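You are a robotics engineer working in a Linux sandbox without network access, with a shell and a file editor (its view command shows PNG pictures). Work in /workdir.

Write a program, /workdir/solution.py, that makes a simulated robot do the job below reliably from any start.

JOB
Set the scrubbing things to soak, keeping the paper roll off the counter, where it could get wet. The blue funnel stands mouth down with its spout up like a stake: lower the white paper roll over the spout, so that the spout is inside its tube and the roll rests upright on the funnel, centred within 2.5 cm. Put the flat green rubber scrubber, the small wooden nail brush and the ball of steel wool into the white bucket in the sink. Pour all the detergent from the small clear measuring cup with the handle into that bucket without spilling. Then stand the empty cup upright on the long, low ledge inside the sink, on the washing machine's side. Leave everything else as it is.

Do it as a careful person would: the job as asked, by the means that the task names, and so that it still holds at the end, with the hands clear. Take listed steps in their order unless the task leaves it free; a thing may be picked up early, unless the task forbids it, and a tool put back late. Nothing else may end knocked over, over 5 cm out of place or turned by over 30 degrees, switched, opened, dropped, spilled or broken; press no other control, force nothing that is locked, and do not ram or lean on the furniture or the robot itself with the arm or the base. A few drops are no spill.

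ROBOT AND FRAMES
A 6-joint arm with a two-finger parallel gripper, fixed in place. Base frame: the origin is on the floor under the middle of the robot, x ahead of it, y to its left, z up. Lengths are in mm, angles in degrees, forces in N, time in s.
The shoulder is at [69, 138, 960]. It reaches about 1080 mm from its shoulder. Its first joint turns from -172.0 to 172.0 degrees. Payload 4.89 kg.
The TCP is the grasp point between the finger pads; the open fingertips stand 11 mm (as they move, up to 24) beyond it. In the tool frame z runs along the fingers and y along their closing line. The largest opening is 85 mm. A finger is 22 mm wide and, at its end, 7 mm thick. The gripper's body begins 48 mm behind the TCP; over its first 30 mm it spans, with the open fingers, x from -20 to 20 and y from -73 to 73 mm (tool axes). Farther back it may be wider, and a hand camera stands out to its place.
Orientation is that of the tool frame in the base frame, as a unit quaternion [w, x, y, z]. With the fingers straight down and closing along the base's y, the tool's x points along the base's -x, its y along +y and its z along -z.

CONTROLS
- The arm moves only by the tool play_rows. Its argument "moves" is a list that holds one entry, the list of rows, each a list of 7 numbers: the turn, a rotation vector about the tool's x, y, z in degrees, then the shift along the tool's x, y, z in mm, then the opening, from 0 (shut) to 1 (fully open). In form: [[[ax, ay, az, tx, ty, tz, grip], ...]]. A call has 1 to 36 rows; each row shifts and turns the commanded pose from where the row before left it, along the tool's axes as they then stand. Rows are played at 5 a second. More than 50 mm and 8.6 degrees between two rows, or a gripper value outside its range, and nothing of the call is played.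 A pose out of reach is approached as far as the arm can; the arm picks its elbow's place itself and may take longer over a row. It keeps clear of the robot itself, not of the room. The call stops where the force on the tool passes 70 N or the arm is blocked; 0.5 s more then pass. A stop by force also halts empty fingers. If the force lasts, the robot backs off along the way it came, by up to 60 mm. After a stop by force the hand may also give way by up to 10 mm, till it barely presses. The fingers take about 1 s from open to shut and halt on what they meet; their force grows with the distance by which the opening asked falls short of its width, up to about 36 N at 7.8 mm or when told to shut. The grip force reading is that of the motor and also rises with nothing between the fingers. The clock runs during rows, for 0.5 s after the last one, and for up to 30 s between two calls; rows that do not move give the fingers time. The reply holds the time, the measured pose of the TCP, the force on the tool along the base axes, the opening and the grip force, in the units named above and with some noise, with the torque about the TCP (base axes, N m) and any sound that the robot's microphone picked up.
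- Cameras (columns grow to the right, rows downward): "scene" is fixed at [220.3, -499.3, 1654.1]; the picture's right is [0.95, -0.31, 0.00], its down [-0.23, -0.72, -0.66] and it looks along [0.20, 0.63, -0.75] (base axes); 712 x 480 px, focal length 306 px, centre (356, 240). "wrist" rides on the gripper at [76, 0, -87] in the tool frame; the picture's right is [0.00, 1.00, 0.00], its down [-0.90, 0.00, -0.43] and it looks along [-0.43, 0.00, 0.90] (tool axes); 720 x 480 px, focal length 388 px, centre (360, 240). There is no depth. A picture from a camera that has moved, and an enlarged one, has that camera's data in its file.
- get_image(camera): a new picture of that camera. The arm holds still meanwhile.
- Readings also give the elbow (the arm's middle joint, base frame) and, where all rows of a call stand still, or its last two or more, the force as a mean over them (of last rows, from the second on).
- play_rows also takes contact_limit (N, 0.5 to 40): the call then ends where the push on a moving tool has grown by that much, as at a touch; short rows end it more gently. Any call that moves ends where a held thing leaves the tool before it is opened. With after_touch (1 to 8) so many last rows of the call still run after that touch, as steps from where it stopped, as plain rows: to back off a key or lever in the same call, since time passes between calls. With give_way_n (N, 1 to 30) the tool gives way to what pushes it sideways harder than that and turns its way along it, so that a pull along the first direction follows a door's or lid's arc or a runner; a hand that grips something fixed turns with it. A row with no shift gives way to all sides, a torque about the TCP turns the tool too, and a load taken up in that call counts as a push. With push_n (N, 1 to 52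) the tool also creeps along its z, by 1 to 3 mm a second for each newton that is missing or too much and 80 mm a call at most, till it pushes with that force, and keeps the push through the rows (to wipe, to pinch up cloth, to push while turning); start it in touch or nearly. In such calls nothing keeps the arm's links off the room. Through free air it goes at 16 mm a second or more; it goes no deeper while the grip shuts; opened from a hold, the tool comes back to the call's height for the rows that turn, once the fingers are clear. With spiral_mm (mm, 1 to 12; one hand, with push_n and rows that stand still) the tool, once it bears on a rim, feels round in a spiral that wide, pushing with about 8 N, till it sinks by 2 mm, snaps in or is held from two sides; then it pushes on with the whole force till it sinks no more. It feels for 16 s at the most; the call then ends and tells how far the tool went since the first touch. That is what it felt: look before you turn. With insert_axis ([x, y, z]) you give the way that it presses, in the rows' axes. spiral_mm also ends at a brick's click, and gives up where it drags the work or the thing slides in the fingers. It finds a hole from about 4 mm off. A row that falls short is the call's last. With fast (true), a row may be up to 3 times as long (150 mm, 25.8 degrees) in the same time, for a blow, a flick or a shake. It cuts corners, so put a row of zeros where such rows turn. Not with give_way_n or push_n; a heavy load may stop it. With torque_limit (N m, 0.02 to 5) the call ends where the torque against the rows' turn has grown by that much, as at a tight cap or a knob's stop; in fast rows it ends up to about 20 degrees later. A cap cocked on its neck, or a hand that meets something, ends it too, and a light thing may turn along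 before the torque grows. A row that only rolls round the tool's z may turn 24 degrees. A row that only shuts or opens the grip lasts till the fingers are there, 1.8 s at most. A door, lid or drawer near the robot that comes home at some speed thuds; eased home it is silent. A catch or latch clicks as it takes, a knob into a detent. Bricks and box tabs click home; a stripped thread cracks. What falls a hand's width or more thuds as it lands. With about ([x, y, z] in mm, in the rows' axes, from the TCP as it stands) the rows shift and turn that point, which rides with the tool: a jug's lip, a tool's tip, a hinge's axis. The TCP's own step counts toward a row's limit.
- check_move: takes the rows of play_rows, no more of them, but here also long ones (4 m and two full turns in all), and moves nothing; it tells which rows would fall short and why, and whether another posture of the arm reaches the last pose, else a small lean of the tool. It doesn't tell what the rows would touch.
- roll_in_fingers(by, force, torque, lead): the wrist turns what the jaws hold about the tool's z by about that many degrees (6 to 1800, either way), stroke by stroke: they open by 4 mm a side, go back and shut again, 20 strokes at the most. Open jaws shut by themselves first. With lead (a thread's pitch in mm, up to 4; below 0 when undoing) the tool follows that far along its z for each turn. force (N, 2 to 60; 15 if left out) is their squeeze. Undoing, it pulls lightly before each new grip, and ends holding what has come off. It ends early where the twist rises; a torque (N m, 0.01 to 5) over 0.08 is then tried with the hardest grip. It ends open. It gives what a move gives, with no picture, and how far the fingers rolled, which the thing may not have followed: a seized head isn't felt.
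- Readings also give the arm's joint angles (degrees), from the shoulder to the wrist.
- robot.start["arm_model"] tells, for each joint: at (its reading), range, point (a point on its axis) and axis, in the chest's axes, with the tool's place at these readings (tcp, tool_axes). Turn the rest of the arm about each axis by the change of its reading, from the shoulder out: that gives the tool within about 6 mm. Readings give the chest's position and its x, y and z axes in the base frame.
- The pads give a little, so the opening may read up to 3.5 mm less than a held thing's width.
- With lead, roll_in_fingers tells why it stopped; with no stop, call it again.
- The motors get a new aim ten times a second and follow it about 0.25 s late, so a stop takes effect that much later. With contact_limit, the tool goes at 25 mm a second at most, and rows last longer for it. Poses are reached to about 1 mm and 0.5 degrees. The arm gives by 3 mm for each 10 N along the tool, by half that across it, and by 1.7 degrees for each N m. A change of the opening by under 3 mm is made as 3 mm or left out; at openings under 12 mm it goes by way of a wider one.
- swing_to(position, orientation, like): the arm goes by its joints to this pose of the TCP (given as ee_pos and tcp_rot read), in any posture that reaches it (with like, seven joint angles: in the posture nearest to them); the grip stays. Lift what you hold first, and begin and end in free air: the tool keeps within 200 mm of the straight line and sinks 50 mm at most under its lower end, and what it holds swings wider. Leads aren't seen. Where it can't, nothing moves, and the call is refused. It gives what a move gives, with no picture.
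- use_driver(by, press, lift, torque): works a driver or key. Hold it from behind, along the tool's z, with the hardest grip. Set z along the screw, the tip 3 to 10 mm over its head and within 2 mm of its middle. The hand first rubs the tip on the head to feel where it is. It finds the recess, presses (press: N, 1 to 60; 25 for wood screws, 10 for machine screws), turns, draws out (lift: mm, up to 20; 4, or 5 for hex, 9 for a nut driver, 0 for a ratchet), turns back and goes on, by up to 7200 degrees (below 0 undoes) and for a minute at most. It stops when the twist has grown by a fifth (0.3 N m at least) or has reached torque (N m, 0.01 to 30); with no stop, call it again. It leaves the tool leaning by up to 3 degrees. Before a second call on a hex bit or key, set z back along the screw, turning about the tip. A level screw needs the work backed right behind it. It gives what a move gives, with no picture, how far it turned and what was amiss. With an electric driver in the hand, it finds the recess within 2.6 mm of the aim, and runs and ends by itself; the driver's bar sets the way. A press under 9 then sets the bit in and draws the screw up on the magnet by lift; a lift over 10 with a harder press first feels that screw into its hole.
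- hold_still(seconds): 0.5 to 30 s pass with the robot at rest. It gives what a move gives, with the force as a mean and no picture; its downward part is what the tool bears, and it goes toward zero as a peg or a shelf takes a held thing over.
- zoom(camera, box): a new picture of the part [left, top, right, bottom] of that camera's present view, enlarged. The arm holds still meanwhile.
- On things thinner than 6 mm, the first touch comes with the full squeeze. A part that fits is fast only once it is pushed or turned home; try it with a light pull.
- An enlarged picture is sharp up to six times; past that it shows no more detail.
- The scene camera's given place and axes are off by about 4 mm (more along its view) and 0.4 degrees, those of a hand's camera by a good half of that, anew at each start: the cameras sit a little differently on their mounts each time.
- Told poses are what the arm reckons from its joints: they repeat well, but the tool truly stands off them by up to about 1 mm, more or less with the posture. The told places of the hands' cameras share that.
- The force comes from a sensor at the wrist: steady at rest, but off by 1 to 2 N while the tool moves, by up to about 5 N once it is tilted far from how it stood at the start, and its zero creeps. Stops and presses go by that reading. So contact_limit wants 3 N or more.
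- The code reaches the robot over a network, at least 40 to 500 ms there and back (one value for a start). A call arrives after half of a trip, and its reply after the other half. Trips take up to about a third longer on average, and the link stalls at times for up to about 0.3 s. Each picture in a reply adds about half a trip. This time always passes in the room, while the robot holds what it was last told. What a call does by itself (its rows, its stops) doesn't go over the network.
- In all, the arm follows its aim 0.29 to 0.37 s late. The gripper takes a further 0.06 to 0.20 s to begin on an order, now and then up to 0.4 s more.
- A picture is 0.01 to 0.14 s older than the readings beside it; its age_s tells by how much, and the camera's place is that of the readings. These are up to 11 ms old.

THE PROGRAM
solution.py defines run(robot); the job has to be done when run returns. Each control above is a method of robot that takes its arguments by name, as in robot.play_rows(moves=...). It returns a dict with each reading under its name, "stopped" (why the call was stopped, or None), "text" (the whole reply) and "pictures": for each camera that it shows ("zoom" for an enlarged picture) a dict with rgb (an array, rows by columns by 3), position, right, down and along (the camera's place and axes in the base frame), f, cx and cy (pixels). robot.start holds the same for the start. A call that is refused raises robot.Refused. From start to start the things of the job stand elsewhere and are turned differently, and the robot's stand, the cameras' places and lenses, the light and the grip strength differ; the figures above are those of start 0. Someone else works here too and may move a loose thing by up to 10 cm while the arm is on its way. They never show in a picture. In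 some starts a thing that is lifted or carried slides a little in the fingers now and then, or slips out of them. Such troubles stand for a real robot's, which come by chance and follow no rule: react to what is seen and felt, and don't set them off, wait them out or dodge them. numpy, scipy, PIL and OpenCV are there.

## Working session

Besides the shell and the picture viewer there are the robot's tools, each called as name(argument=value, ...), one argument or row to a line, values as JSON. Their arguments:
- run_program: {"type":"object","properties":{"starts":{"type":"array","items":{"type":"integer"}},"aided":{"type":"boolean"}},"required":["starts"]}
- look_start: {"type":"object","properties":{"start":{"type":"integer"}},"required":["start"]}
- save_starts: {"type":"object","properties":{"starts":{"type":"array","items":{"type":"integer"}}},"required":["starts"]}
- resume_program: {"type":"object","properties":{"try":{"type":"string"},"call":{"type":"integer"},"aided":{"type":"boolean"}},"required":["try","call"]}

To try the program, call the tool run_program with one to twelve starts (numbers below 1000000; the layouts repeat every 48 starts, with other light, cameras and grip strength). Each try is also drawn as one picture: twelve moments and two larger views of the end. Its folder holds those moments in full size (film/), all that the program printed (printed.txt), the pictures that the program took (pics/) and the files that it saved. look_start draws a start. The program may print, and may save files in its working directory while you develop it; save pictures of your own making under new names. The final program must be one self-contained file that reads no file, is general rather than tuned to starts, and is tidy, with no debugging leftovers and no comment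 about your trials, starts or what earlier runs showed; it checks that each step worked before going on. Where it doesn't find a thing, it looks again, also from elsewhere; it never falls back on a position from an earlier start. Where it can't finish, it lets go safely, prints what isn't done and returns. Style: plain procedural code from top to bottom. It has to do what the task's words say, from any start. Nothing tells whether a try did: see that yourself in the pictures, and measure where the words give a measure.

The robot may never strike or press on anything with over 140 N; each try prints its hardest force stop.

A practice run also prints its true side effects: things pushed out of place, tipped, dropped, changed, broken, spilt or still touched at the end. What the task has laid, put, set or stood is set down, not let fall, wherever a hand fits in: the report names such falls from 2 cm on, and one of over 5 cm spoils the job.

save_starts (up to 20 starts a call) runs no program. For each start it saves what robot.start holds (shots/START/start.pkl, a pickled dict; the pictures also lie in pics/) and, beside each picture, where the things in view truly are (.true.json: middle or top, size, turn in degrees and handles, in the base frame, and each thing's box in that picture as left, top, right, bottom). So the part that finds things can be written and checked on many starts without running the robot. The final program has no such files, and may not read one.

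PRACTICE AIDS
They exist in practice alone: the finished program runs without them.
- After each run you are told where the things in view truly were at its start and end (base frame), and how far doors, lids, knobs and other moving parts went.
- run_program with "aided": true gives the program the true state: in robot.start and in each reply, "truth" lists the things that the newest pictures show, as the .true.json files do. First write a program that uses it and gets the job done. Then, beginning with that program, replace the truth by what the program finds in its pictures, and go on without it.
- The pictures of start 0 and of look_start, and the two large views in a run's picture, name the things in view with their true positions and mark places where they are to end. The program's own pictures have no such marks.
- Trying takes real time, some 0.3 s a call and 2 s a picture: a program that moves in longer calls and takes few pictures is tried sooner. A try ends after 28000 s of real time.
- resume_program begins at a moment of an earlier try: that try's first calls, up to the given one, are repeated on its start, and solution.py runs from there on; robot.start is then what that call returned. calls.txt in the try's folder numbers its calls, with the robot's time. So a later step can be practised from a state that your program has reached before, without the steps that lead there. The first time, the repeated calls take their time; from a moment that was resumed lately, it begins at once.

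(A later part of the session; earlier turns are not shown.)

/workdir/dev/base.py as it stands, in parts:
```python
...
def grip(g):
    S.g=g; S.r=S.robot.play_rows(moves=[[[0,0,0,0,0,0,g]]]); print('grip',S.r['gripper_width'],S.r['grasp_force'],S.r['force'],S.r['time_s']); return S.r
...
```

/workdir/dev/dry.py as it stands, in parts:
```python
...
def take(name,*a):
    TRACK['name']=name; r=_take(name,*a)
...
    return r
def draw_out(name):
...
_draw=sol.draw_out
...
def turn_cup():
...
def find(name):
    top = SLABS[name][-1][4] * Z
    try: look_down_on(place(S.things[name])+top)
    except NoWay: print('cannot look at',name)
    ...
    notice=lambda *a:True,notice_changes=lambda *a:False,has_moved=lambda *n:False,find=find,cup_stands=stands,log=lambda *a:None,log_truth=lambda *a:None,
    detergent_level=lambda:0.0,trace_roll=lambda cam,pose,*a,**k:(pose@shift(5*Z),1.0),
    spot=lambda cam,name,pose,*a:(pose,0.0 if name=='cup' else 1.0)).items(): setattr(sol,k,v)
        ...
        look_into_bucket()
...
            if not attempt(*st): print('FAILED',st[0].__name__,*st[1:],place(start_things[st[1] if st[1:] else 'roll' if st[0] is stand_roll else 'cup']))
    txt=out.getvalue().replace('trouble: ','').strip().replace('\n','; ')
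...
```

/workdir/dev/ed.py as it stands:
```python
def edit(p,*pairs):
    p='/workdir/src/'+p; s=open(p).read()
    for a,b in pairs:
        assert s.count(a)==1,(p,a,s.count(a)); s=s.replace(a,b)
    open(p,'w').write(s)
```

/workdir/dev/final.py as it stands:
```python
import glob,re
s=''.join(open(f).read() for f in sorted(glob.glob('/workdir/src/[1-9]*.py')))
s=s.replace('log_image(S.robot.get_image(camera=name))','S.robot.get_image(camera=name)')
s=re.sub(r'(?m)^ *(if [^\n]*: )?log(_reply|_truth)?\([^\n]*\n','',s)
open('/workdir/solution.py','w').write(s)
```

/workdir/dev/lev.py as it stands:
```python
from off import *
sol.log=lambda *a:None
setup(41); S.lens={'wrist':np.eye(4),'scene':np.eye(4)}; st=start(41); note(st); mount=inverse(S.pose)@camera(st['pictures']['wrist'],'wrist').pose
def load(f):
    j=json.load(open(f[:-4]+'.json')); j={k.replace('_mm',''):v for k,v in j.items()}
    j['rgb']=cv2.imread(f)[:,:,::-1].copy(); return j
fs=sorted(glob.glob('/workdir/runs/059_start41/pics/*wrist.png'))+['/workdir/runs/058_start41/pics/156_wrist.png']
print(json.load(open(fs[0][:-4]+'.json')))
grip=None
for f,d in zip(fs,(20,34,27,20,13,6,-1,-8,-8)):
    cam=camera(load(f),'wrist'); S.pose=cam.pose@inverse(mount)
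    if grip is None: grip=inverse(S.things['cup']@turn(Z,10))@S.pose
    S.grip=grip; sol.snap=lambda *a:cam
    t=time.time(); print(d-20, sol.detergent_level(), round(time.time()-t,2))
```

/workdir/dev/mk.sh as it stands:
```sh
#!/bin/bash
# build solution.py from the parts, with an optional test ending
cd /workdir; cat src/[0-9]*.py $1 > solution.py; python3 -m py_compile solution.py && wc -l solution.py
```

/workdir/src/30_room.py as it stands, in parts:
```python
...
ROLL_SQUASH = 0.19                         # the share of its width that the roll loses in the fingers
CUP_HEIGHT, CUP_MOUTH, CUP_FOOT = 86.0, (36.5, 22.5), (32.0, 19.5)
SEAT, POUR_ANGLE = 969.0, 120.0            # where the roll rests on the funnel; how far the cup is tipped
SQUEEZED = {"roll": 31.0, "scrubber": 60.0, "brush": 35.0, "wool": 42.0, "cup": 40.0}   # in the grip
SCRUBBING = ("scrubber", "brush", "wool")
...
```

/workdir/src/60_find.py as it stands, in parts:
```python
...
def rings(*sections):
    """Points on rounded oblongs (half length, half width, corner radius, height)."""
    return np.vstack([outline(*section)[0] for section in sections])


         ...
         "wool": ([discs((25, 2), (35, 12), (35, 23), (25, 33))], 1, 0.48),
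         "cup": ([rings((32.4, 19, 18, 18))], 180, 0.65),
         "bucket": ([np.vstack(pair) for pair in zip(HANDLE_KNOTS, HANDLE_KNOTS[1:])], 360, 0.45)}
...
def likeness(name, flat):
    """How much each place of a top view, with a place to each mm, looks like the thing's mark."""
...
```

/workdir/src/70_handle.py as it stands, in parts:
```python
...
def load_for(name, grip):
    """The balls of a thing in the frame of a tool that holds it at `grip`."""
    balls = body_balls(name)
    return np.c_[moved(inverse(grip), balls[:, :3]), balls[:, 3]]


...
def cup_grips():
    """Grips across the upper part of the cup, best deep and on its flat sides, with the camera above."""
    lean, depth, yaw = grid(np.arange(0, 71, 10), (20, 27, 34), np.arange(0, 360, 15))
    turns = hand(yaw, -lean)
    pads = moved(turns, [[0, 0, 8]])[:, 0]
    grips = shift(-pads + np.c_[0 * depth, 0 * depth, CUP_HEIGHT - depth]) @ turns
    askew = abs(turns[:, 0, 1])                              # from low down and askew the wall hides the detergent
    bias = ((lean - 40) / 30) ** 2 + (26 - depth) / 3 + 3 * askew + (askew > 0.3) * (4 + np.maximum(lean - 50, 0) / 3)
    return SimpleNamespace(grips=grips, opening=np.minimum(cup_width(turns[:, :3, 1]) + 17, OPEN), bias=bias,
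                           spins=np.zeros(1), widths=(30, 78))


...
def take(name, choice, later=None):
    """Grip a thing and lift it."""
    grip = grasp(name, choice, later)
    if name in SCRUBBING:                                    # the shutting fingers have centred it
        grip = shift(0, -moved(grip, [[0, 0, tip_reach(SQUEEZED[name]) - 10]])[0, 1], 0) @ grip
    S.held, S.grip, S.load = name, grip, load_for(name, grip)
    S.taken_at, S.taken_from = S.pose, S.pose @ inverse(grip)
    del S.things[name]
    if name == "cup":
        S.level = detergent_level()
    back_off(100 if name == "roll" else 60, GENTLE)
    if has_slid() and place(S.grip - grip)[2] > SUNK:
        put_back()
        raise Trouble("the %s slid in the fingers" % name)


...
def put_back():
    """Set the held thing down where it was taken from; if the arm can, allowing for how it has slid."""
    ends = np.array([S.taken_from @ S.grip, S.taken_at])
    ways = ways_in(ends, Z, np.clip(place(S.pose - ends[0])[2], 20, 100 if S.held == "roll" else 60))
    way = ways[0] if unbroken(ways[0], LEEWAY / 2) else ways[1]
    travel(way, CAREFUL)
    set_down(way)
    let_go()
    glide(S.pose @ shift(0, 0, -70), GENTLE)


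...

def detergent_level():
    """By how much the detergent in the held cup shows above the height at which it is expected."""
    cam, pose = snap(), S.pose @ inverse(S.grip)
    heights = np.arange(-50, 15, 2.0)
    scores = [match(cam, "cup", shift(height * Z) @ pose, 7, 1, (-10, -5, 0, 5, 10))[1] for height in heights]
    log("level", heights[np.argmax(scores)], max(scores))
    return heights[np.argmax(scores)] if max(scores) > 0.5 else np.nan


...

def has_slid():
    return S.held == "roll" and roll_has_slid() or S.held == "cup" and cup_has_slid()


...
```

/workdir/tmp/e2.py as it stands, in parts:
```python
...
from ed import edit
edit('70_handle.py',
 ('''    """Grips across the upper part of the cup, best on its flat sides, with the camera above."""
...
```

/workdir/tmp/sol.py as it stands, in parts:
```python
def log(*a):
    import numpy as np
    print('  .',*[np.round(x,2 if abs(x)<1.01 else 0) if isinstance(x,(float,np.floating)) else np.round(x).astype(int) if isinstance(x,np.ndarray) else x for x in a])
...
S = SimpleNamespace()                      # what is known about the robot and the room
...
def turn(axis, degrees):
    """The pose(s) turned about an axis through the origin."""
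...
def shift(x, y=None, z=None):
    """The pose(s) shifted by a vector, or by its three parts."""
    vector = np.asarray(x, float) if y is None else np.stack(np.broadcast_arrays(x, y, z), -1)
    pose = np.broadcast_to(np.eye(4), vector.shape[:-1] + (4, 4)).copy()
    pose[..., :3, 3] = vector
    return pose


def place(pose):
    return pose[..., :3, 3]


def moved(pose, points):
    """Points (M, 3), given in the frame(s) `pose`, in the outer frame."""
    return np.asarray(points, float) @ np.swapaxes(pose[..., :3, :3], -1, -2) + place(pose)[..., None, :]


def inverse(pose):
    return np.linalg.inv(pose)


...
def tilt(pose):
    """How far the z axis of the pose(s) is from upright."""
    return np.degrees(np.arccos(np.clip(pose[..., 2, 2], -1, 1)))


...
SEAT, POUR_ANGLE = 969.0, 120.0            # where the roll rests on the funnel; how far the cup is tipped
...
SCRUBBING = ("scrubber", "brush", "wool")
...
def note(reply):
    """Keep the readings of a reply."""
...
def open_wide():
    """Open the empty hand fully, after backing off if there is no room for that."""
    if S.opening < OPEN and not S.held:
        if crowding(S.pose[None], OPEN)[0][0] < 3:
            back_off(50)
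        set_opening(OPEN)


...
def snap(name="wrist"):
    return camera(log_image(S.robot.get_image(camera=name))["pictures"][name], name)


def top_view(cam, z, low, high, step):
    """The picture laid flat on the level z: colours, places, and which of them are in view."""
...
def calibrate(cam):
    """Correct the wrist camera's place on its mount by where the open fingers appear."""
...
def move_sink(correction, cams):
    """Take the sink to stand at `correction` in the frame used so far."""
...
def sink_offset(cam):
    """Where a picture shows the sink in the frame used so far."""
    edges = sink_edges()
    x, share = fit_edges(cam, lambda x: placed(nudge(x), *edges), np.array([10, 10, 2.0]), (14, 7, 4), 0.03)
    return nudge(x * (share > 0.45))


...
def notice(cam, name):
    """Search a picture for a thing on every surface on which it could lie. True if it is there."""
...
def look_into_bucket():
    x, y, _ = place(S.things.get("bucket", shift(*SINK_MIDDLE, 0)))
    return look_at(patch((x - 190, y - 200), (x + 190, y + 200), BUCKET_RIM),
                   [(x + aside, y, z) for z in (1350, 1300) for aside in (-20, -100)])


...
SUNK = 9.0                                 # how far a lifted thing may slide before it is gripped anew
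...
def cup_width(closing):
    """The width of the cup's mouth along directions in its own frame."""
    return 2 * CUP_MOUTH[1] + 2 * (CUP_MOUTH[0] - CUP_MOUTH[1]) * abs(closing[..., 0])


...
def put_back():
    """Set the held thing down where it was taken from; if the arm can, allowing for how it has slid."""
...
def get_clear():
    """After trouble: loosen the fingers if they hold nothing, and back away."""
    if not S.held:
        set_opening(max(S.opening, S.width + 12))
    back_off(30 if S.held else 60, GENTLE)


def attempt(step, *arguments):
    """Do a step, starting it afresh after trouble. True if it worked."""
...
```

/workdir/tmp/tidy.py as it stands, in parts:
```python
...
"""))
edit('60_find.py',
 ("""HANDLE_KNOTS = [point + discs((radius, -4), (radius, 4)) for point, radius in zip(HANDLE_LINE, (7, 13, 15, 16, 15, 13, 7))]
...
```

```bash
cd /workdir/dev && python3 - <<'EOF'
s=open('dry.py').read()
s=s.replace("    trace_roll=lambda","    detergent_level=lambda:0.0,trace_roll=lambda")
s=s.replace("    if name=='cup': S.width=cup_width(S.grip[:3,1])-4\n","    if name=='cup': S.width=cup_width(S.grip[:3,1])-4; print('d%d l%d a%.1f'%(round(86-moved(S.grip,[[0,0,8]])[0,2]),round(180-tilt(S.grip)),abs(S.grip[0,1])))\n")
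s=s.replace("def find(name):","_turn=sol.turn_cup\ndef turn_cup():\n    print('turn'); _turn()\nsol.turn_cup=turn_cup\ndef find(name):")
s=s.replace("        for st in ((stand_roll,),(soak,'scrubber'),(soak,'brush'),(soak,'wool'),(pour,),(stand_cup,)):\n",
"""        todo=((stand_roll,),(soak,'scrubber'),(soak,'brush'),(soak,'wool'),(pour,),(stand_cup,))
        if os.environ.get('CUP'):
            todo=todo[4:]; S.things['berth']=S.things['roll']=shift(*place(S.things['funnel'])[:2],SEAT)
            for n in SCRUBBING: del S.things[n]
        for st in todo:
""")
open('dry.py','w').write(s)
EOF
export OMP_NUM_THREADS=1 CUP=1; (python3 dry.py 0 $(seq 0 23) > ../tmp/d0.txt 2>&1 &  python3 dry.py 0 $(seq 24 47) > ../tmp/d1.txt 2>&1; wait); cat ../tmp/d0.txt ../tmp/d1.txt | sed 's/^0 //;s/rows [0-9]* //' | tr '\n' '|' | cut -c1-3000
```

```text
Traceback (most recent call last):|  File "/workdir/dev/dry.py", line 60, in <module>|    if not attempt(*st): print('FAILED',st[0].__name__,*st[1:],place(start_things[st[1] if st[1:] else 'roll' if st[0] is stand_roll else 'cup']))|           ~~~~~~~^^^^^|  File "/workdir/tmp/sol.py", line 1612, in attempt|    step(*arguments)|    ~~~~^^^^^^^^^^^^|  File "/workdir/tmp/sol.py", line 1553, in pour|    turn_cup()|    ~~~~~~~~^^|  File "/workdir/dev/dry.py", line 29, in turn_cup|    print('turn'); _turn()|                   ~~~~~^^|  File "/workdir/tmp/sol.py", line 1537, in turn_cup|    grip = grasp("cup", cup_grips(), lambda grip: turning_ways(grip)[1].min())|  File "/workdir/tmp/sol.py", line 1234, in grasp|    if not choice.widths[0] < set_opening(0) < choice.widths[1]:|                              ~~~~~~~~~~~^^^|  File "/workdir/dev/dry.py", line 18, in set_opening|    S.opening=float(np.clip(o,0,OPEN)); S.width=S.opening if o>0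 else SQUEEZED.get(TRACK['name'],0)+ (0 if TRACK['name']!='cup' else 0); return S.width|                                                                                   ~~~~~^^^^^^^^|KeyError: 'name'|24 cpu 6 d34 l40 a1.0|25 cpu 8 d34 l30 a0.3|26 cpu 5 d27 l40 a0.3|27 cpu 3 d27 l40 a0.0|28 cpu 12 d27 l40 a0.3|29 cpu 2 d27 l40 a0.3|30 cpu 10 d27 l40 a0.3|31 cpu 6 turn; d27 l40 a0.0|32 cpu 4 turn; d34 l30 a0.0|33 cpu 4 d34 l30 a0.3|34 cpu 2 d34 l30 a0.0|35 cpu 6 turn; d27 l40 a0.3|36 cpu 6 d34 l30 a0.0|37 cpu 7 turn; d27 l40 a0.3|38 cpu 4 d34 l30 a0.0|39 cpu 9 d34 l30 a0.0|40 cpu 10 turn; d27 l40 a0.0|41 cpu 12 d27 l40 a0.3|42 cpu 4 d27 l40 a0.3|43 cpu 5 d27 l40 a0.3|44 cpu 3 turn; d27 l40 a0.3|45 cpu 4 turn; d34 l30 a0.0|46 cpu 6 d34 l30 a0.0|47 cpu 8 d34 l30 a0.3|
```

```bash
cd /workdir && cat > tmp/e3.py <<'EOF'
import sys,re
sys.path.insert(0, '/workdir/dev')
from ed import edit
s=open('/workdir/src/70_handle.py').read()
old=s[s.index('def detergent_level():'):s.index('def has_slid():')]
edit('70_handle.py',
 (old, '''def detergent_size():
    """How large the detergent in the held cup shows on the level on which it is expected."""
    x, y, z = moved(S.pose @ inverse(S.grip), [DETERGENT * Z])[0]
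    flat, _, seen = top_view(snap(), z, (x - 55, y - 55), (x + 55, y + 55), 0.5)
    blue = (likeness("cup", flat) * seen > 0.5).astype(np.uint8)
    patches = cv2.findContours(blue, cv2.RETR_EXTERNAL, cv2.CHAIN_APPROX_SIMPLE)[0]
    return np.sqrt(max([cv2.contourArea(cv2.convexHull(points)) for points in patches] + [1.0]))


def cup_has_slid():
    """See by its detergent how low the cup hangs in the fingers. True if that is lower than was known."""
    sunk = ((S.grip @ S.mount)[2, 3] - DETERGENT) * (S.detergent_size / detergent_size() - 1)
    log("cup sunk", sunk, S.detergent_size)
    if not 6 < sunk < 55:
        return False
    S.grip = shift(sunk * Z) @ S.grip
    S.load = load_for("cup", S.grip)
    return True


'''),
 ('''        S.level = detergent_level()
''','''        S.detergent_size = detergent_size()
'''),
 ('''    bias = ((lean - 40) / 30) ** 2 + (26 - depth) / 3 + 3 * askew + (askew > 0.3) * (4 + np.maximum(lean - 50, 0) / 3)
''', '''    bias = ((lean - 40) / 30) ** 2 + (29 - depth) / 2 + 3 * askew + (askew > 0.3) * (7 + np.maximum(lean - 50, 0) / 3)
'''))
edit('30_room.py',
 ('''CUP_HEIGHT, CUP_MOUTH, CUP_FOOT = 86.0, (36.5, 22.5), (32.0, 19.5)
''','''CUP_HEIGHT, CUP_MOUTH, CUP_FOOT = 86.0, (36.5, 22.5), (32.0, 19.5)
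DETERGENT = 18.0                           # about how high it stands in the cup
'''))
edit('60_find.py',('rings((32.4, 19, 18, 18))','rings((32.4, 19, 18, DETERGENT))'))
EOF
python3 tmp/e3.py && dev/mk.sh && cd dev && sed -i "s/detergent_level=lambda:0.0/detergent_size=lambda:1.0/; s/print('turn'); _turn()/print('turn'); TRACK['name']='cup'; _turn()/" dry.py && sed -i "s/^    t=time.time(); print(d-20.*/    S.mount=mount; S.detergent_size=getattr(S,'detergent_size',None) or sol.detergent_size(); sol.cup_has_slid(); print(20-d, round(place(S.grip-grip)[2],1), round(((grip@mount)[2,3]-18)*(S.detergent_size\/(setattr(S,'grip',grip) or sol.detergent_size())-1),1))/; s/^print(json.*//" lev.py && export OMP_NUM_THREADS=1 && python3 lev.py | tr '\n' '|'; echo; export CUP=1; (python3 dry.py 0 $(seq 0 23) > ../tmp/d0.txt 2>&1 &  python3 dry.py 0 $(seq 24 47) > ../tmp/d1.txt 2>&1; wait); cat ../tmp/d0.txt ../tmp/d1.txt | sed 's/^0 //;s/rows [0-9]* cpu [0-9]* //' | tr '\n' '|' | cut -c1-3000
```

```text
1657 solution.py
0 0.0 0.0|-14 0.0 0.1|-7 0.0 -14.7|0 0.0 -7.5|7 0.0 0.1|14 6.9 6.9|21 14.4 14.4|28 21.8 21.8|28 29.4 29.4|
0 turn; d34 l30 a0.0|1 d34 l30 a0.3|2 turn; d34 l30 a0.0|3 turn; d34 l30 a0.0|4 turn; d34 l30 a0.0|5 turn; d34 l30 a0.0|6 d34 l30 a0.0|7 d34 l30 a0.0|8 d34 l30 a0.0|9 turn; d34 l30 a0.0|10 d34 l40 a0.3|11 d34 l30 a0.0|12 d34 l30 a0.0|13 d34 l40 a0.3|14 turn; d34 l30 a0.0|15 d34 l30 a0.0|16 turn; d34 l30 a0.0|17 d34 l30 a0.0|18 d34 l30 a0.0|19 turn; d34 l30 a0.0|20 turn; d34 l30 a0.0|21 turn; d34 l30 a0.3|22 turn; d34 l30 a0.0|23 d34 l30 a0.0|24 turn; d34 l30 a0.0|25 d34 l30 a0.3|26 d34 l30 a0.3|27 d34 l30 a0.0|28 d34 l30 a0.0|29 d34 l40 a0.3|30 d34 l30 a0.0|31 turn; d34 l30 a0.3|32 turn; d34 l30 a0.0|33 d34 l30 a0.3|34 d34 l30 a0.0|35 turn; d34 l30 a0.0|36 d34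 l30 a0.0|37 turn; d34 l30 a0.0|38 d34 l30 a0.0|39 d34 l30 a0.0|40 turn; d34 l30 a0.0|41 d34 l30 a0.0|42 d34 l30 a0.3|43 d34 l30 a0.0|44 turn; d34 l30 a0.3|45 turn; d34 l30 a0.0|46 d34 l30 a0.0|47 d34 l30 a0.3|
```

```bash
cd /workdir
dev/mk.sh
```

```text
1657 solution.py
```

run_program(
  starts=[41,39,9,40],
  aided=true,
)

```text
start 41: the program ran to its end; ended at 356 s after 148 calls; force stops 0; side effects: none; picture: runs/061_start41/film.png
truly, at the start (base frame, mm): kitchen roll middle [77.0, -639.0, 1029.0], turned 125.0 degrees; funnel middle [212.0, -778.0, 976.0], turned -5.0 degrees; silicone scrubber middle [798.0, -453.0, 935.0], turned -135.0 degrees; bucket middle [482.0, -441.0, 751.0], turned -129.0 degrees; nail brush middle [561.0, -26.0, 931.0], turned 95.0 degrees; steel scourer middle [634.0, -113.0, 931.0], turned 71.0 degrees; measuring cup middle [752.0, -235.0, 957.0], turned 68.0 degrees; sink ledge top [242.0, -607.0, 828.0], turned -135.0 degrees; swivel spout middle [603.0, -549.0, 1019.0], turned to 35.5 degrees (shut -35.0, open 60.0)
truly, at the end (base frame, mm): kitchen roll middle [201.0, -777.0, 1085.0], turned -66.0 degrees; funnel middle [210.0, -782.0, 976.0], turned -5.0 degrees; silicone scrubber middle [522.0, -374.0, 633.0], turned -26.0 degrees; bucket middle [483.0, -439.0, 751.0], turned -129.0 degrees; nail brush middle [493.0, -348.0, 653.0], turned 117.0 degrees; steel scourer middle [424.0, -421.0, 643.0], turned -61.0 degrees; measuring cup middle [247.0, -602.0, 871.0], turned -180.0 degrees; sink ledge top [242.0, -607.0, 828.0], turned -135.0 degrees; swivel spout middle [603.0, -549.0, 1019.0], turned to 35.5 degrees (shut -35.0, open 60.0); bucket handle middle [397.0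, -545.0, 886.0], turned to -0.0 degrees (shut 0.0, open 164.0); cold tap handle middle [638.0, -602.0, 969.0], turned to 0.0 degrees (shut 0.0, open 80.0)
truly, parts that move: swivel spout turns from -35 (shut) to 60 (open) degrees: 35.5 at the start, 35.5 to 35.5 on the way, 35.5 at the end; hand soap pump slides from 0 (shut) to 9 (open) mm: -0 at the start, -0 to -0 on the way, -0 at the end; castile soap pump slides from 0 (shut) to 9 (open) mm: -0 at the start, -0 to -0 on the way, -0 at the end; cold tap handle turns from 0 (shut) to 80 (open) degrees: 0 at the start, 0 to 0 on the way, 0 at the end; bucket handle turns from 0 (shut) to 164 (open) degrees: -0 at the start, -0 to -0 on the way, -0 at the end; hot tap handle turns from 0 (shut) to 80 (open) degrees: 0 at the start, 0 to 0 on the way, 0 at the end; soil level dial turns from 0 (shut) to 114 (open) degrees: 76 at the start, 76 to 76 on the way, 76 at the end; wash temperature dial turns from 0 (shut) to 114 (open) degrees: 76 at the start, 76 to 76 on the way, 76 at the end
  . trace 0.73 [-11  -3   1] 3.0
  . trace 0.72 [-2  0 -1] 0.19
  . held 0.55 [-2 -5  0  0 -1  0] 1.0
  .    true tilt 0 errs [-1  1  0] [-2 -2  0] lean 24
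  . held 0.61 [-4 -4  1 -2 -2  1] 2.0
  .    true tilt 2 errs [0 1 0] [-3 -2  1] lean 24
  . roll touch 6.0 0.0 0.0
  . trace 0.79 [ 0 -7  2] 2.0
  . roll off [-1 -6 57] 2.0
  .    true tilt 2 errs [-1 -1  1] lean 24
  . last look scrubber 0.92 [-1  0  0] lean 24.0 cam z 71.0
  . SLID scrubber [ 1  9 -2] 28 27.0
  . scrubber touch -5.0 limit 28
  . scrubber in bucket 0.95 [  1   1 -19]
  . last look brush 0.8 [0 0 0] lean 24.0 cam z 74.0
  . brush touch -6.0 limit 22
  . brush in bucket 0.9 [ -6   2 -19]
  . last look wool 0.63 [0 0 0] lean 12.0 cam z 92.0
  . wool touch -1.0 limit 16
  . MOVED brush [ -7 350 653] [ -7 362 653]
  . wool in bucket 0.56 [  4  -7 -25]
  . last look cup 0.96 [0 0 0] lean 30.0 cam z 170.0
  . cup sunk -0.15 94.0
  . cup grip -0.0 30.0 depth 34.0
  . cup sunk -0.1 94.0
  . cup left 0.0
  . cup touch -4.0 limit 30
  . cup stands 0.64 0.62 0.68

start 39: the program ran to its end; ended at 340 s after 148 calls; force stops 0; side effects: none; picture: runs/061_start39/film.png
truly, at the start (base frame, mm): kitchen roll middle [471.0, -351.0, 1029.0], turned 113.0 degrees; funnel middle [686.0, -368.0, 976.0], turned -5.0 degrees; silicone scrubber middle [835.0, 294.0, 935.0], turned -90.0 degrees; bucket middle [603.0, 94.0, 751.0], turned -84.0 degrees; nail brush middle [352.0, 440.0, 931.0], turned -29.0 degrees; steel scourer middle [507.0, 408.0, 931.0], turned -159.0 degrees; measuring cup middle [639.0, 425.0, 957.0], turned 130.0 degrees; sink ledge top [550.0, -208.0, 828.0], turned -90.0 degrees
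truly, at the end (base frame, mm): kitchen roll middle [674.0, -369.0, 1085.0], turned 115.0 degrees; funnel middle [685.0, -368.0, 976.0], turned -5.0 degrees; silicone scrubber middle [559.0, 64.0, 633.0], turned 158.0 degrees; bucket middle [603.0, 94.0, 751.0], turned -84.0 degrees; nail brush middle [560.0, 175.0, 643.0], turned -35.0 degrees; steel scourer middle [606.0, 64.0, 654.0], turned -36.0 degrees; measuring cup middle [549.0, -202.0, 871.0], turned -135.0 degrees; sink ledge top [550.0, -208.0, 828.0], turned -90.0 degrees; swivel spout middle [764.0, 87.0, 1019.0], turned to 35.5 degrees (shut -35.0, open 60.0); bucket handle middle [617.0, -41.0, 886.0], turned to -0.0 degrees (shut 0.0, open 164.0); night light middle [614.0, 480.0, 1216.0], turned 0.0 degrees; cold tap handle middle [827.0, 75.0, 969.0], turned to 0.0 degrees (shut 0.0, open 80.0)
truly, parts that move: hand soap pump slides from 0 (shut) to 9 (open) mm: -0 at the start, -0 to -0 on the way, -0 at the end; castile soap pump slides from 0 (shut) to 9 (open) mm: -0 at the start, -0 to -0 on the way, -0 at the end; swivel spout turns from -35 (shut) to 60 (open) degrees: 35.5 at the start, 35.5 to 35.5 on the way, 35.5 at the end; cold tap handle turns from 0 (shut) to 80 (open) degrees: 0 at the start, 0 to 0 on the way, 0 at the end; hot tap handle turns from 0 (shut) to 80 (open) degrees: 0 at the start, 0 to 0 on the way, 0 at the end; bucket handle turns from 0 (shut) to 164 (open) degrees: -0 at the start, -0 to -0 on the way, -0 at the end; soil level dial turns from 0 (shut) to 114 (open) degrees: 76 at the start, 76 to 76 on the way, 76 at the end; wash temperature dial turns from 0 (shut) to 114 (open) degrees: 76 at the start, 76 to 76 on the way, 76 at the end
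  . trace 0.68 [1 0 0] 0.43
  . trace 0.68 [0 0 0] 0.28
  . held 0.53 [ 0  1 -3  2  1 -3] 0.23
  .    true tilt 0 errs [1 0 0] [ 2  0 -3] lean 0
  . held 0.52 [-1  1 -1  1  1 -1] 2.0
  .    true tilt 2 errs [ 0 -1  0] [ 1  0 -1] lean 2
  . roll touch 8.0 0.0 0.0
  . trace 0.79 [ 0 -1  1] 0.78
  . roll off [-1 -1 56] 0.78
  .    true tilt 1 errs [-2 -1  0] lean 2
  . last look scrubber 0.96 [ 0 -1  0] lean 36.0 cam z 134.0
  . SLID scrubber [-2 -9 -1] 7 7.0
  . scrubber touch 2.0 limit 24
  . scrubber in bucket 0.93 [ -8  -6 -11]
  . last look brush 0.51 [-4 -3  0] lean 39.0 cam z 49.0
  . brush touch -4.0 limit 30
  . brush in bucket 0.9 [ -3   8 -17]
  . last look wool 0.69 [0 0 0] lean 12.0 cam z 89.0
  . wool touch -3.0 limit 28
  . wool in bucket 0.67 [  4  -6 -20]
  . last look cup 0.94 [2 1 0] lean 30.0 cam z 167.0
  . cup sunk -0.03 99.0
  . cup grip 0.0 30.0 depth 34.0
  . cup sunk 0.0 99.0
  . cup left 0.0
  . cup touch -4.0 limit 30
  . cup stands 0.75 0.76 0.75

start 9: the program ran to its end; ended at 401 s after 164 calls; force stops 0; side effects: none; picture: runs/061_start9/film.png
truly, at the start (base frame, mm): kitchen roll middle [47.0, -682.0, 1029.0], turned -50.0 degrees; funnel middle [189.0, -865.0, 976.0], turned -44.0 degrees; silicone scrubber middle [834.0, -559.0, 935.0], turned -135.0 degrees; bucket middle [504.0, -532.0, 751.0], turned -129.0 degrees; nail brush middle [590.0, -121.0, 931.0], turned 46.0 degrees; steel scourer middle [642.0, -191.0, 931.0], turned -58.0 degrees; measuring cup middle [853.0, -442.0, 957.0], turned -88.0 degrees; sink ledge top [277.0, -713.0, 828.0], turned -135.0 degrees
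truly, at the end (base frame, mm): kitchen roll middle [178.0, -853.0, 1086.0], turned 55.0 degrees; funnel middle [188.0, -865.0, 976.0], turned -44.0 degrees; silicone scrubber middle [541.0, -483.0, 633.0], turned 109.0 degrees; bucket middle [504.0, -532.0, 751.0], turned -129.0 degrees; nail brush middle [551.0, -464.0, 656.0], turned 47.0 degrees; steel scourer middle [439.0, -512.0, 643.0], turned -66.0 degrees; measuring cup middle [284.0, -708.0, 871.0], turned 0.0 degrees; sink ledge top [277.0, -713.0, 828.0], turned -135.0 degrees; swivel spout middle [638.0, -655.0, 1019.0], turned to 35.5 degrees (shut -35.0, open 60.0); bucket handle middle [418.0, -638.0, 886.0], turned to -0.0 degrees (shut 0.0, open 164.0); night light middle [809.0, -271.0, 1216.0], turned -45.0 degrees; cold tap handle middle [673.0, -708.0, 969.0], turned to 0.0 degrees (shut 0.0, open 80.0)
truly, parts that move: hand soap pump slides from 0 (shut) to 9 (open) mm: -0 at the start, -0 to -0 on the way, -0 at the end; swivel spout turns from -35 (shut) to 60 (open) degrees: 35.5 at the start, 35.5 to 35.5 on the way, 35.5 at the end; cold tap handle turns from 0 (shut) to 80 (open) degrees: 0 at the start, 0 to 0 on the way, 0 at the end; bucket handle turns from 0 (shut) to 164 (open) degrees: -0 at the start, -0 to -0 on the way, -0 at the end; hot tap handle turns from 0 (shut) to 80 (open) degrees: 0 at the start, 0 to 0 on the way, 0 at the end; castile soap pump slides from 0 (shut) to 9 (open) mm: -0 at the start, -0 to -0 on the way, -0 at the end; soil level dial turns from 0 (shut) to 114 (open) degrees: 76 at the start, 76 to 76 on the way, 76 at the end; wash temperature dial turns from 0 (shut) to 114 (open) degrees: 76 at the start, 76 to 76 on the way, 76 at the end
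  . trace 0.78 [-8 -7 -1] 3.0
  . trace 0.77 [-1 -3  0] 0.45
  . held 0.7 [19 -2 -5  2 -1 -5] 5.0
  .    true tilt 4 errs [-9  0  4] [ 1 -1 -1] lean 35
  . held 0.67 [ 2  2 -1  1  2 -1] 2.0
  .    true tilt 1 errs [ 0 -1 -1] [ 2  1 -2] lean 31
  . roll touch 6.0 0.0 0.0
  . trace 0.77 [0 0 1] 2.0
  . roll off [ 0  1 56] 2.0
  .    true tilt 3 errs [-1  1 -1] lean 31
  . last look scrubber 0.91 [ 0 -1  0] lean 24.0 cam z 136.0
  . SLID scrubber [ -3 -10  -3] 15 15.0
  . scrubber touch 1.0 limit 12
  . scrubber in bucket 0.95 [ -8  -2 -16]
  . last look brush 0.93 [-1  0  0] lean 12.0 cam z 99.0
  . brush touch -6.0 limit 24
  . brush in bucket 0.9 [ -5  -1 -20]
  . last look wool 0.65 [1 0 0] lean 12.0 cam z 96.0
  . wool touch -5.0 limit 8
  . wool in bucket 0.53 [ -3  -3 -21]
  . last look cup 0.97 [-1  1  0] lean 30.0 cam z 173.0
  . turned -58.0 138.0 80.0 -0.87 30.0 0.0
  . last look cup 0.97 [-1  0  0] lean 30.0 cam z 174.0
  . cup sunk 0.06 95.0
  . cup grip -0.0 30.0 depth 34.0
  . cup sunk -0.55 95.0
  . cup left 0.0
  . cup touch -3.0 limit 30
  . cup stands 0.75 0.76 0.76

start 40: the program ran to its end; ended at 548 s after 197 calls; force stops 0; side effects: none; picture: runs/061_start40/film.png
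truly, at the start (base frame, mm): kitchen roll middle [672.0, -461.0, 1029.0], turned 134.0 degrees; funnel middle [825.0, -459.0, 976.0], turned -91.0 degrees; silicone scrubber middle [984.0, 194.0, 935.0], turned -90.0 degrees; bucket middle [731.0, -21.0, 751.0], turned -84.0 degrees; nail brush middle [514.0, 350.0, 931.0], turned -162.0 degrees; steel scourer middle [702.0, 275.0, 931.0], turned -120.0 degrees; measuring cup middle [857.0, 299.0, 957.0], turned 140.0 degrees; sink ledge top [700.0, -308.0, 828.0], turned -90.0 degrees
truly, at the end (base frame, mm): kitchen roll middle [825.0, -449.0, 1085.0], turned 145.0 degrees; funnel middle [825.0, -460.0, 976.0], turned -91.0 degrees; silicone scrubber middle [703.0, 18.0, 633.0], turned 142.0 degrees; bucket middle [730.0, -21.0, 751.0], turned -84.0 degrees; nail brush middle [699.0, 57.0, 656.0], turned -44.0 degrees; steel scourer middle [708.0, -44.0, 643.0], turned -170.0 degrees; measuring cup middle [701.0, -301.0, 871.0], turned -135.0 degrees; sink ledge top [700.0, -308.0, 828.0], turned -90.0 degrees; swivel spout middle [914.0, -12.0, 1019.0], turned to 35.5 degrees (shut -35.0, open 60.0); bucket handle middle [745.0, -156.0, 886.0], turned to -0.0 degrees (shut 0.0, open 164.0); night light middle [764.0, 380.0, 1216.0], turned 0.0 degrees; cold tap handle middle [977.0, -25.0, 969.0], turned to 0.0 degrees (shut 0.0, open 80.0); hand soap pump middle [853.0, -315.0, 976.0], slid to -0.0 (shut 0.0, open 9.0)
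truly, parts that move: hand soap pump slides from 0 (shut) to 9 (open) mm: -0 at the start, -0 to -0 on the way, -0 at the end; swivel spout turns from -35 (shut) to 60 (open) degrees: 35.5 at the start, 35.5 to 35.5 on the way, 35.5 at the end; cold tap handle turns from 0 (shut) to 80 (open) degrees: 0 at the start, 0 to 0 on the way, 0 at the end; bucket handle turns from 0 (shut) to 164 (open) degrees: -0 at the start, -0 to -0 on the way, -0 at the end; hot tap handle turns from 0 (shut) to 80 (open) degrees: 0 at the start, 0 to 0 on the way, 0 at the end; castile soap pump slides from 0 (shut) to 9 (open) mm: -0 at the start, -0 to -0 on the way, -0 at the end; soil level dial turns from 0 (shut) to 114 (open) degrees: 76 at the start, 76 to 76 on the way, 76 at the end; wash temperature dial turns from 0 (shut) to 114 (open) degrees: 76 at the start, 76 to 76 on the way, 76 at the end
  . trace 0.76 [-12 -13   3] 5.0
  . trace 0.76 [-1  0 -3] 0.1
  . held 0.63 [ 8  3 -2 -1 -1 -2] 2.0
  .    true tilt 2 errs [-5 -2  1] [-1 -1 -1] lean 45
  . held 0.48 [10 12 -8 -3 -3 -9] 4.0
  .    true tilt 4 errs [-7 -3  8] [-3  2 -1] lean 45
  . held 0.48 [ 5  5 -4 -1 -2 -4] 1.0
  .    true tilt 2 errs [-4  0  4] [-3  1 -1] lean 43
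  . roll touch 19.0 0.0 0.0
  . trace 0.33 [ 3 -2  3] 4.0
  . trace 0.34 [ 4  7 -4] 2.0
  . roll off [ 0  0 55] 10.0
  .    true tilt 10 errs [ 0  0 -3] lean 40
  . trace 0.77 [-2  0  2] 10.0
  . MOVED roll [ 145 -135 1085] [ 125 -141 1085]
  . trace 0.79 [-2 -1 -1] 1.0
  . roll off [-5 -2 56] 1.0
  .    true tilt 1 errs [-2  0  0] lean 35
  . last look scrubber 0.95 [0 0 0] lean 36.0 cam z 140.0
  . SLID scrubber [ -7 -10  -3] 16 18.0
  . scrubber touch -0.78 limit 16
  . scrubber in bucket 0.95 [ -4  -2 -17]
  . touch -5.0
  . MOVED brush [-186  658  931] [-214  613  931]
  . last look brush 0.92 [-1  0  0] lean 12.0 cam z 98.0
  . brush touch -7.0 limit 26
  . brush in bucket 0.92 [  0  -1 -15]
  . last look wool 0.64 [0 0 0] lean 0.26 cam z 113.0
  . wool touch -6.0 limit 10
  . wool in bucket 0.58 [  0  -4 -12]
  . last look cup 0.85 [0 0 0] lean 0.16 cam z 149.0
  . turned -61.0 141.0 80.0 0.0 0.0 0.0
  . last look cup 0.96 [0 0 0] lean 30.0 cam z 173.0
  . cup sunk -0.24 95.0
  . cup grip -0.0 30.0 depth 34.0
  . cup sunk 0.31 95.0
  . cup left 0.0
  . cup touch -4.0 limit 30
  . cup stands 0.66 0.67 0.68
```

```bash
cd /workdir
cat > dev/x_slid.py <<'EOF'


def run(robot):
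    start = robot.start
    S.robot, S.lens = robot, {"scene": np.eye(4), "wrist": np.eye(4)}
    S.sink = shift(242, -607, 0) @ turn(Z, -45); S.arm = inverse(S.sink) @ shift(60, 0, 960)
    S.opening, S.placed, S.poured, S.failed, S.chosen = 0.0, set(), False, [], []
    note(start)
    S.mount = inverse(S.pose) @ snap().pose
    S.things = {"bucket": inverse(S.sink) @ shift(482, -441, 0) @ turn(Z, -129), "berth": inverse(S.sink) @ shift(209, -783, SEAT)}
    S.taken_at, S.taken_from = shift(-60 * Z) @ S.pose, inverse(S.sink) @ shift(752, -235, 914) @ turn(Z, 68)
    S.held, S.grip = "cup", inverse(S.taken_from) @ S.taken_at
    grip, S.load, S.detergent_size = S.grip, load_for("cup", S.grip), 94.0
    if has_slid() and place(S.grip - grip)[2] > SUNK:
        put_back()
        print("put back")
    open_wide(); cam = look_into_bucket(); calibrate(cam); move_sink(sink_offset(cam), [cam]); notice(cam, "bucket")
    print(attempt(pour), attempt(stand_cup))
EOF
dev/mk.sh dev/x_slid.py; for r in runs/04[5-9]_* runs/05[01]_* runs/061_*; do [ -f $r/printed.txt ] && grep -A1 " held " $r/printed.txt | grep "true tilt" | tr -d '[]' | awk -v r=$(basename $r) '{s=s" z"$8"/t"$4; if(NR==1)l=$NF} END{if(l>=30)printf "%s l%s%s; ", r,l,s}' | sed 's/_start/:/'; done
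```

```text
1675 solution.py
045:30 l45 z4/t5 z0/t2; 045:57 l35 z2/t0 z2/t2; 045:60 l45 z3/t3 z-1/t2; 045:63 l55 z2/t2 z2/t0; 045:66 l35 z-1/t0 z0/t2; 045:9 l35 z3/t5 z10/t9 z-1/t0; 047:21 l45 z3/t2 z0/t3; 047:60 l45 z3/t3 z-2/t2; 047:69 l45 z0/t0 z0/t2; 047:9 l35 z0/t1 z1/t3; 048:104 l35 z0/t0 z0/t2; 048:118 l35 z1/t2 z1/t1; 051:107 l35 z0/t1 z-1/t2; 051:122 l35 z1/t1 z1/t1; 051:123 l45 z2/t1 z-2/t3; 051:127 l35 z0/t0 z-1/t2; 051:128 l45 z0/t0 z3/t1 z-3/t3; 051:131 l45 z2/t3 z6/t3 z-1/t0; 061:40 l45 z1/t2 z8/t4 z4/t2; 061:9 l35 z4/t4 z-1/t1; 
```

resume_program(
  try="056_start41",
  call=124,
  aided=true,
)

```text
start 41: the program crashed; ended at 295 s after 1 calls; force stops 0; side effects: none; picture: runs/062_start41/film.png
truly, at the start (base frame, mm): kitchen roll middle [77.0, -639.0, 1029.0], turned 125.0 degrees; funnel middle [212.0, -778.0, 976.0], turned -5.0 degrees; silicone scrubber middle [798.0, -453.0, 935.0], turned -135.0 degrees; bucket middle [482.0, -441.0, 751.0], turned -129.0 degrees; nail brush middle [561.0, -26.0, 931.0], turned 95.0 degrees; steel scourer middle [634.0, -113.0, 931.0], turned 71.0 degrees; measuring cup middle [752.0, -235.0, 957.0], turned 68.0 degrees; sink ledge top [242.0, -607.0, 828.0], turned -135.0 degrees; swivel spout middle [603.0, -549.0, 1019.0], turned to 35.5 degrees (shut -35.0, open 60.0)
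truly, at the end (base frame, mm): kitchen roll middle [202.0, -778.0, 1085.0], turned -66.0 degrees; funnel middle [209.0, -783.0, 976.0], turned -6.0 degrees; silicone scrubber middle [485.0, -389.0, 633.0], turned 99.0 degrees; bucket middle [482.0, -441.0, 751.0], turned -129.0 degrees; nail brush middle [493.0, -356.0, 656.0], turned 126.0 degrees; steel scourer middle [447.0, -438.0, 644.0], turned -58.0 degrees; measuring cup middle [750.0, -236.0, 957.0], turned 83.0 degrees; sink ledge top [242.0, -607.0, 828.0], turned -135.0 degrees; hot tap handle middle [717.0, -522.0, 969.0], turned to 0.0 degrees (shut 0.0, open 80.0); swivel spout middle [603.0, -549.0, 1019.0], turned to 35.5 degrees (shut -35.0, open 60.0); cold tap handle middle [638.0, -602.0, 969.0], turned to 0.0 degrees (shut 0.0, open 80.0)
truly, parts that move: swivel spout turns from -35 (shut) to 60 (open) degrees: 35.5 at the start, 35.5 to 35.5 on the way, 35.5 at the end; hot tap handle turns from 0 (shut) to 80 (open) degrees: 0 at the start, 0 to 0 on the way, 0 at the end; cold tap handle turns from 0 (shut) to 80 (open) degrees: 0 at the start, 0 to 0 on the way, 0 at the end
  ! 294.4 stopped in row 9: the held thing left the tool; the commanded pose is now the measured one
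Traceback (most recent call last):
  File "solution.py", line 1666, in run
    S.mount = inverse(S.pose) @ snap().pose
                                ~~~~^^
  File "solution.py", line 570, in snap
    return camera(log_image(S.robot.get_image(camera=name))["pictures"][name], name)
                  ~~~~~~~~~^^^^^^^^^^^^^^^^^^^^^^^^^^^^^^^^
  File "solution.py", line 16, in log_image
    if n==S.held and n!='roll':
          ^^^^^^
AttributeError: 'types.SimpleNamespace' object has no attribute 'held'
```

```bash
cd /workdir && python3 - <<'EOF'
import sys
sys.path.insert(0, '/workdir/dev')
from ed import edit
edit('70_handle.py',
 ('if not 6 < sunk < 55:','if not 6 < sunk < 62:'),
 ('np.clip(place(S.pose - ends[0])[2], 20, 100','np.clip(place(S.pose - ends[0])[2], 6, 100'))
s=open('/workdir/dev/x_slid.py').read()
s=s.replace("    note(start)\n","    S.held = None; note(start); print('width', S.width)\n")
s=s.replace("    if has_slid() and","    if S.width < 20:\n        S.things['cup'], S.held, S.load = S.taken_from, None, None; get_clear()\n    elif has_slid() and")
open('/workdir/dev/x_slid.py','w').write(s)
EOF
dev/mk.sh dev/x_slid.py
```

```text
1677 solution.py
```

resume_program(
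  try="058_start41",
  call=124,
  aided=true,
)

```text
start 41: the program ran to its end; ended at 395 s after 45 calls; force stops 0; side effects: none; picture: runs/063_start41/film.png
truly, at the start (base frame, mm): kitchen roll middle [77.0, -639.0, 1029.0], turned 125.0 degrees; funnel middle [212.0, -778.0, 976.0], turned -5.0 degrees; silicone scrubber middle [798.0, -453.0, 935.0], turned -135.0 degrees; bucket middle [482.0, -441.0, 751.0], turned -129.0 degrees; nail brush middle [561.0, -26.0, 931.0], turned 95.0 degrees; steel scourer middle [634.0, -113.0, 931.0], turned 71.0 degrees; measuring cup middle [752.0, -235.0, 957.0], turned 68.0 degrees; sink ledge top [242.0, -607.0, 828.0], turned -135.0 degrees; swivel spout middle [603.0, -549.0, 1019.0], turned to 35.5 degrees (shut -35.0, open 60.0)
truly, at the end (base frame, mm): kitchen roll middle [202.0, -778.0, 1085.0], turned -66.0 degrees; funnel middle [209.0, -783.0, 976.0], turned -6.0 degrees; silicone scrubber middle [485.0, -389.0, 633.0], turned 99.0 degrees; bucket middle [482.0, -441.0, 751.0], turned -129.0 degrees; nail brush middle [493.0, -356.0, 656.0], turned 126.0 degrees; steel scourer middle [447.0, -438.0, 643.0], turned -58.0 degrees; measuring cup middle [239.0, -606.0, 871.0], turned -180.0 degrees; sink ledge top [242.0, -607.0, 828.0], turned -135.0 degrees; hand soap pump middle [360.0, -735.0, 976.0], slid to -0.0 (shut 0.0, open 9.0); bucket handle middle [397.0, -547.0, 886.0], turned to -0.0 degrees (shut 0.0, open 164.0); castile soap pump middle [434.0, -763.0, 980.0], slid to -0.0 (shut 0.0, open 9.0); hand soap bottle middle [359.0, -738.0, 894.0], turned -131.0 degrees; castile soap bottle middle [436.0, -767.0, 897.0], turned -135.0 degrees; swivel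 spout middle [603.0, -549.0, 1019.0], turned to 35.5 degrees (shut -35.0, open 60.0); cold tap handle middle [638.0, -602.0, 969.0], turned to 0.0 degrees (shut 0.0, open 80.0); tall plastic cup middle [342.0, -599.0, 695.0], turned -135.0 degrees
truly, parts that move: swivel spout turns from -35 (shut) to 60 (open) degrees: 35.5 at the start, 35.5 to 35.5 on the way, 35.5 at the end; hot tap handle turns from 0 (shut) to 80 (open) degrees: 0 at the start, 0 to 0 on the way, 0 at the end; cold tap handle turns from 0 (shut) to 80 (open) degrees: 0 at the start, 0 to 0 on the way, 0 at the end; bucket handle turns from 0 (shut) to 164 (open) degrees: -0 at the start, -0 to -0 on the way, -0 at the end; hand soap pump slides from 0 (shut) to 9 (open) mm: -0 at the start, -0 to -0 on the way, -0 at the end; castile soap pump slides from 0 (shut) to 9 (open) mm: -0 at the start, -0 to -0 on the way, -0 at the end; soil level dial turns from 0 (shut) to 114 (open) degrees: 76 at the start, 76 to 76 on the way, 76 at the end
width 46.2
  . SLID cup [ -2   1 -27] 1 0.0
  . cup sunk 27.0 94.0
  . cup touch 1.0 limit 30
put back
  . last look cup 0.96 [0 0 0] lean 30.0 cam z 170.0
  . cup sunk -0.78 93.0
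  . cup grip -0.0 30.0 depth 34.0
  . cup sunk -0.45 93.0
  . cup left 0.0
  . cup touch -2.0 limit 30
  . cup stands 0.64 0.26 0.62
True True
```

```bash
cd /workdir && python3 dev/final.py && python3 -c "import solution" && awk 'length>120' solution.py | wc -l && (grep log solution.py | grep -v np.log; true) && wc solution.py && cp solution.py keep/solution_064.py && rm -rf keep/src_064 && cp -r src keep/src_064
```

```text
0
 1613 10544 78962 solution.py
```

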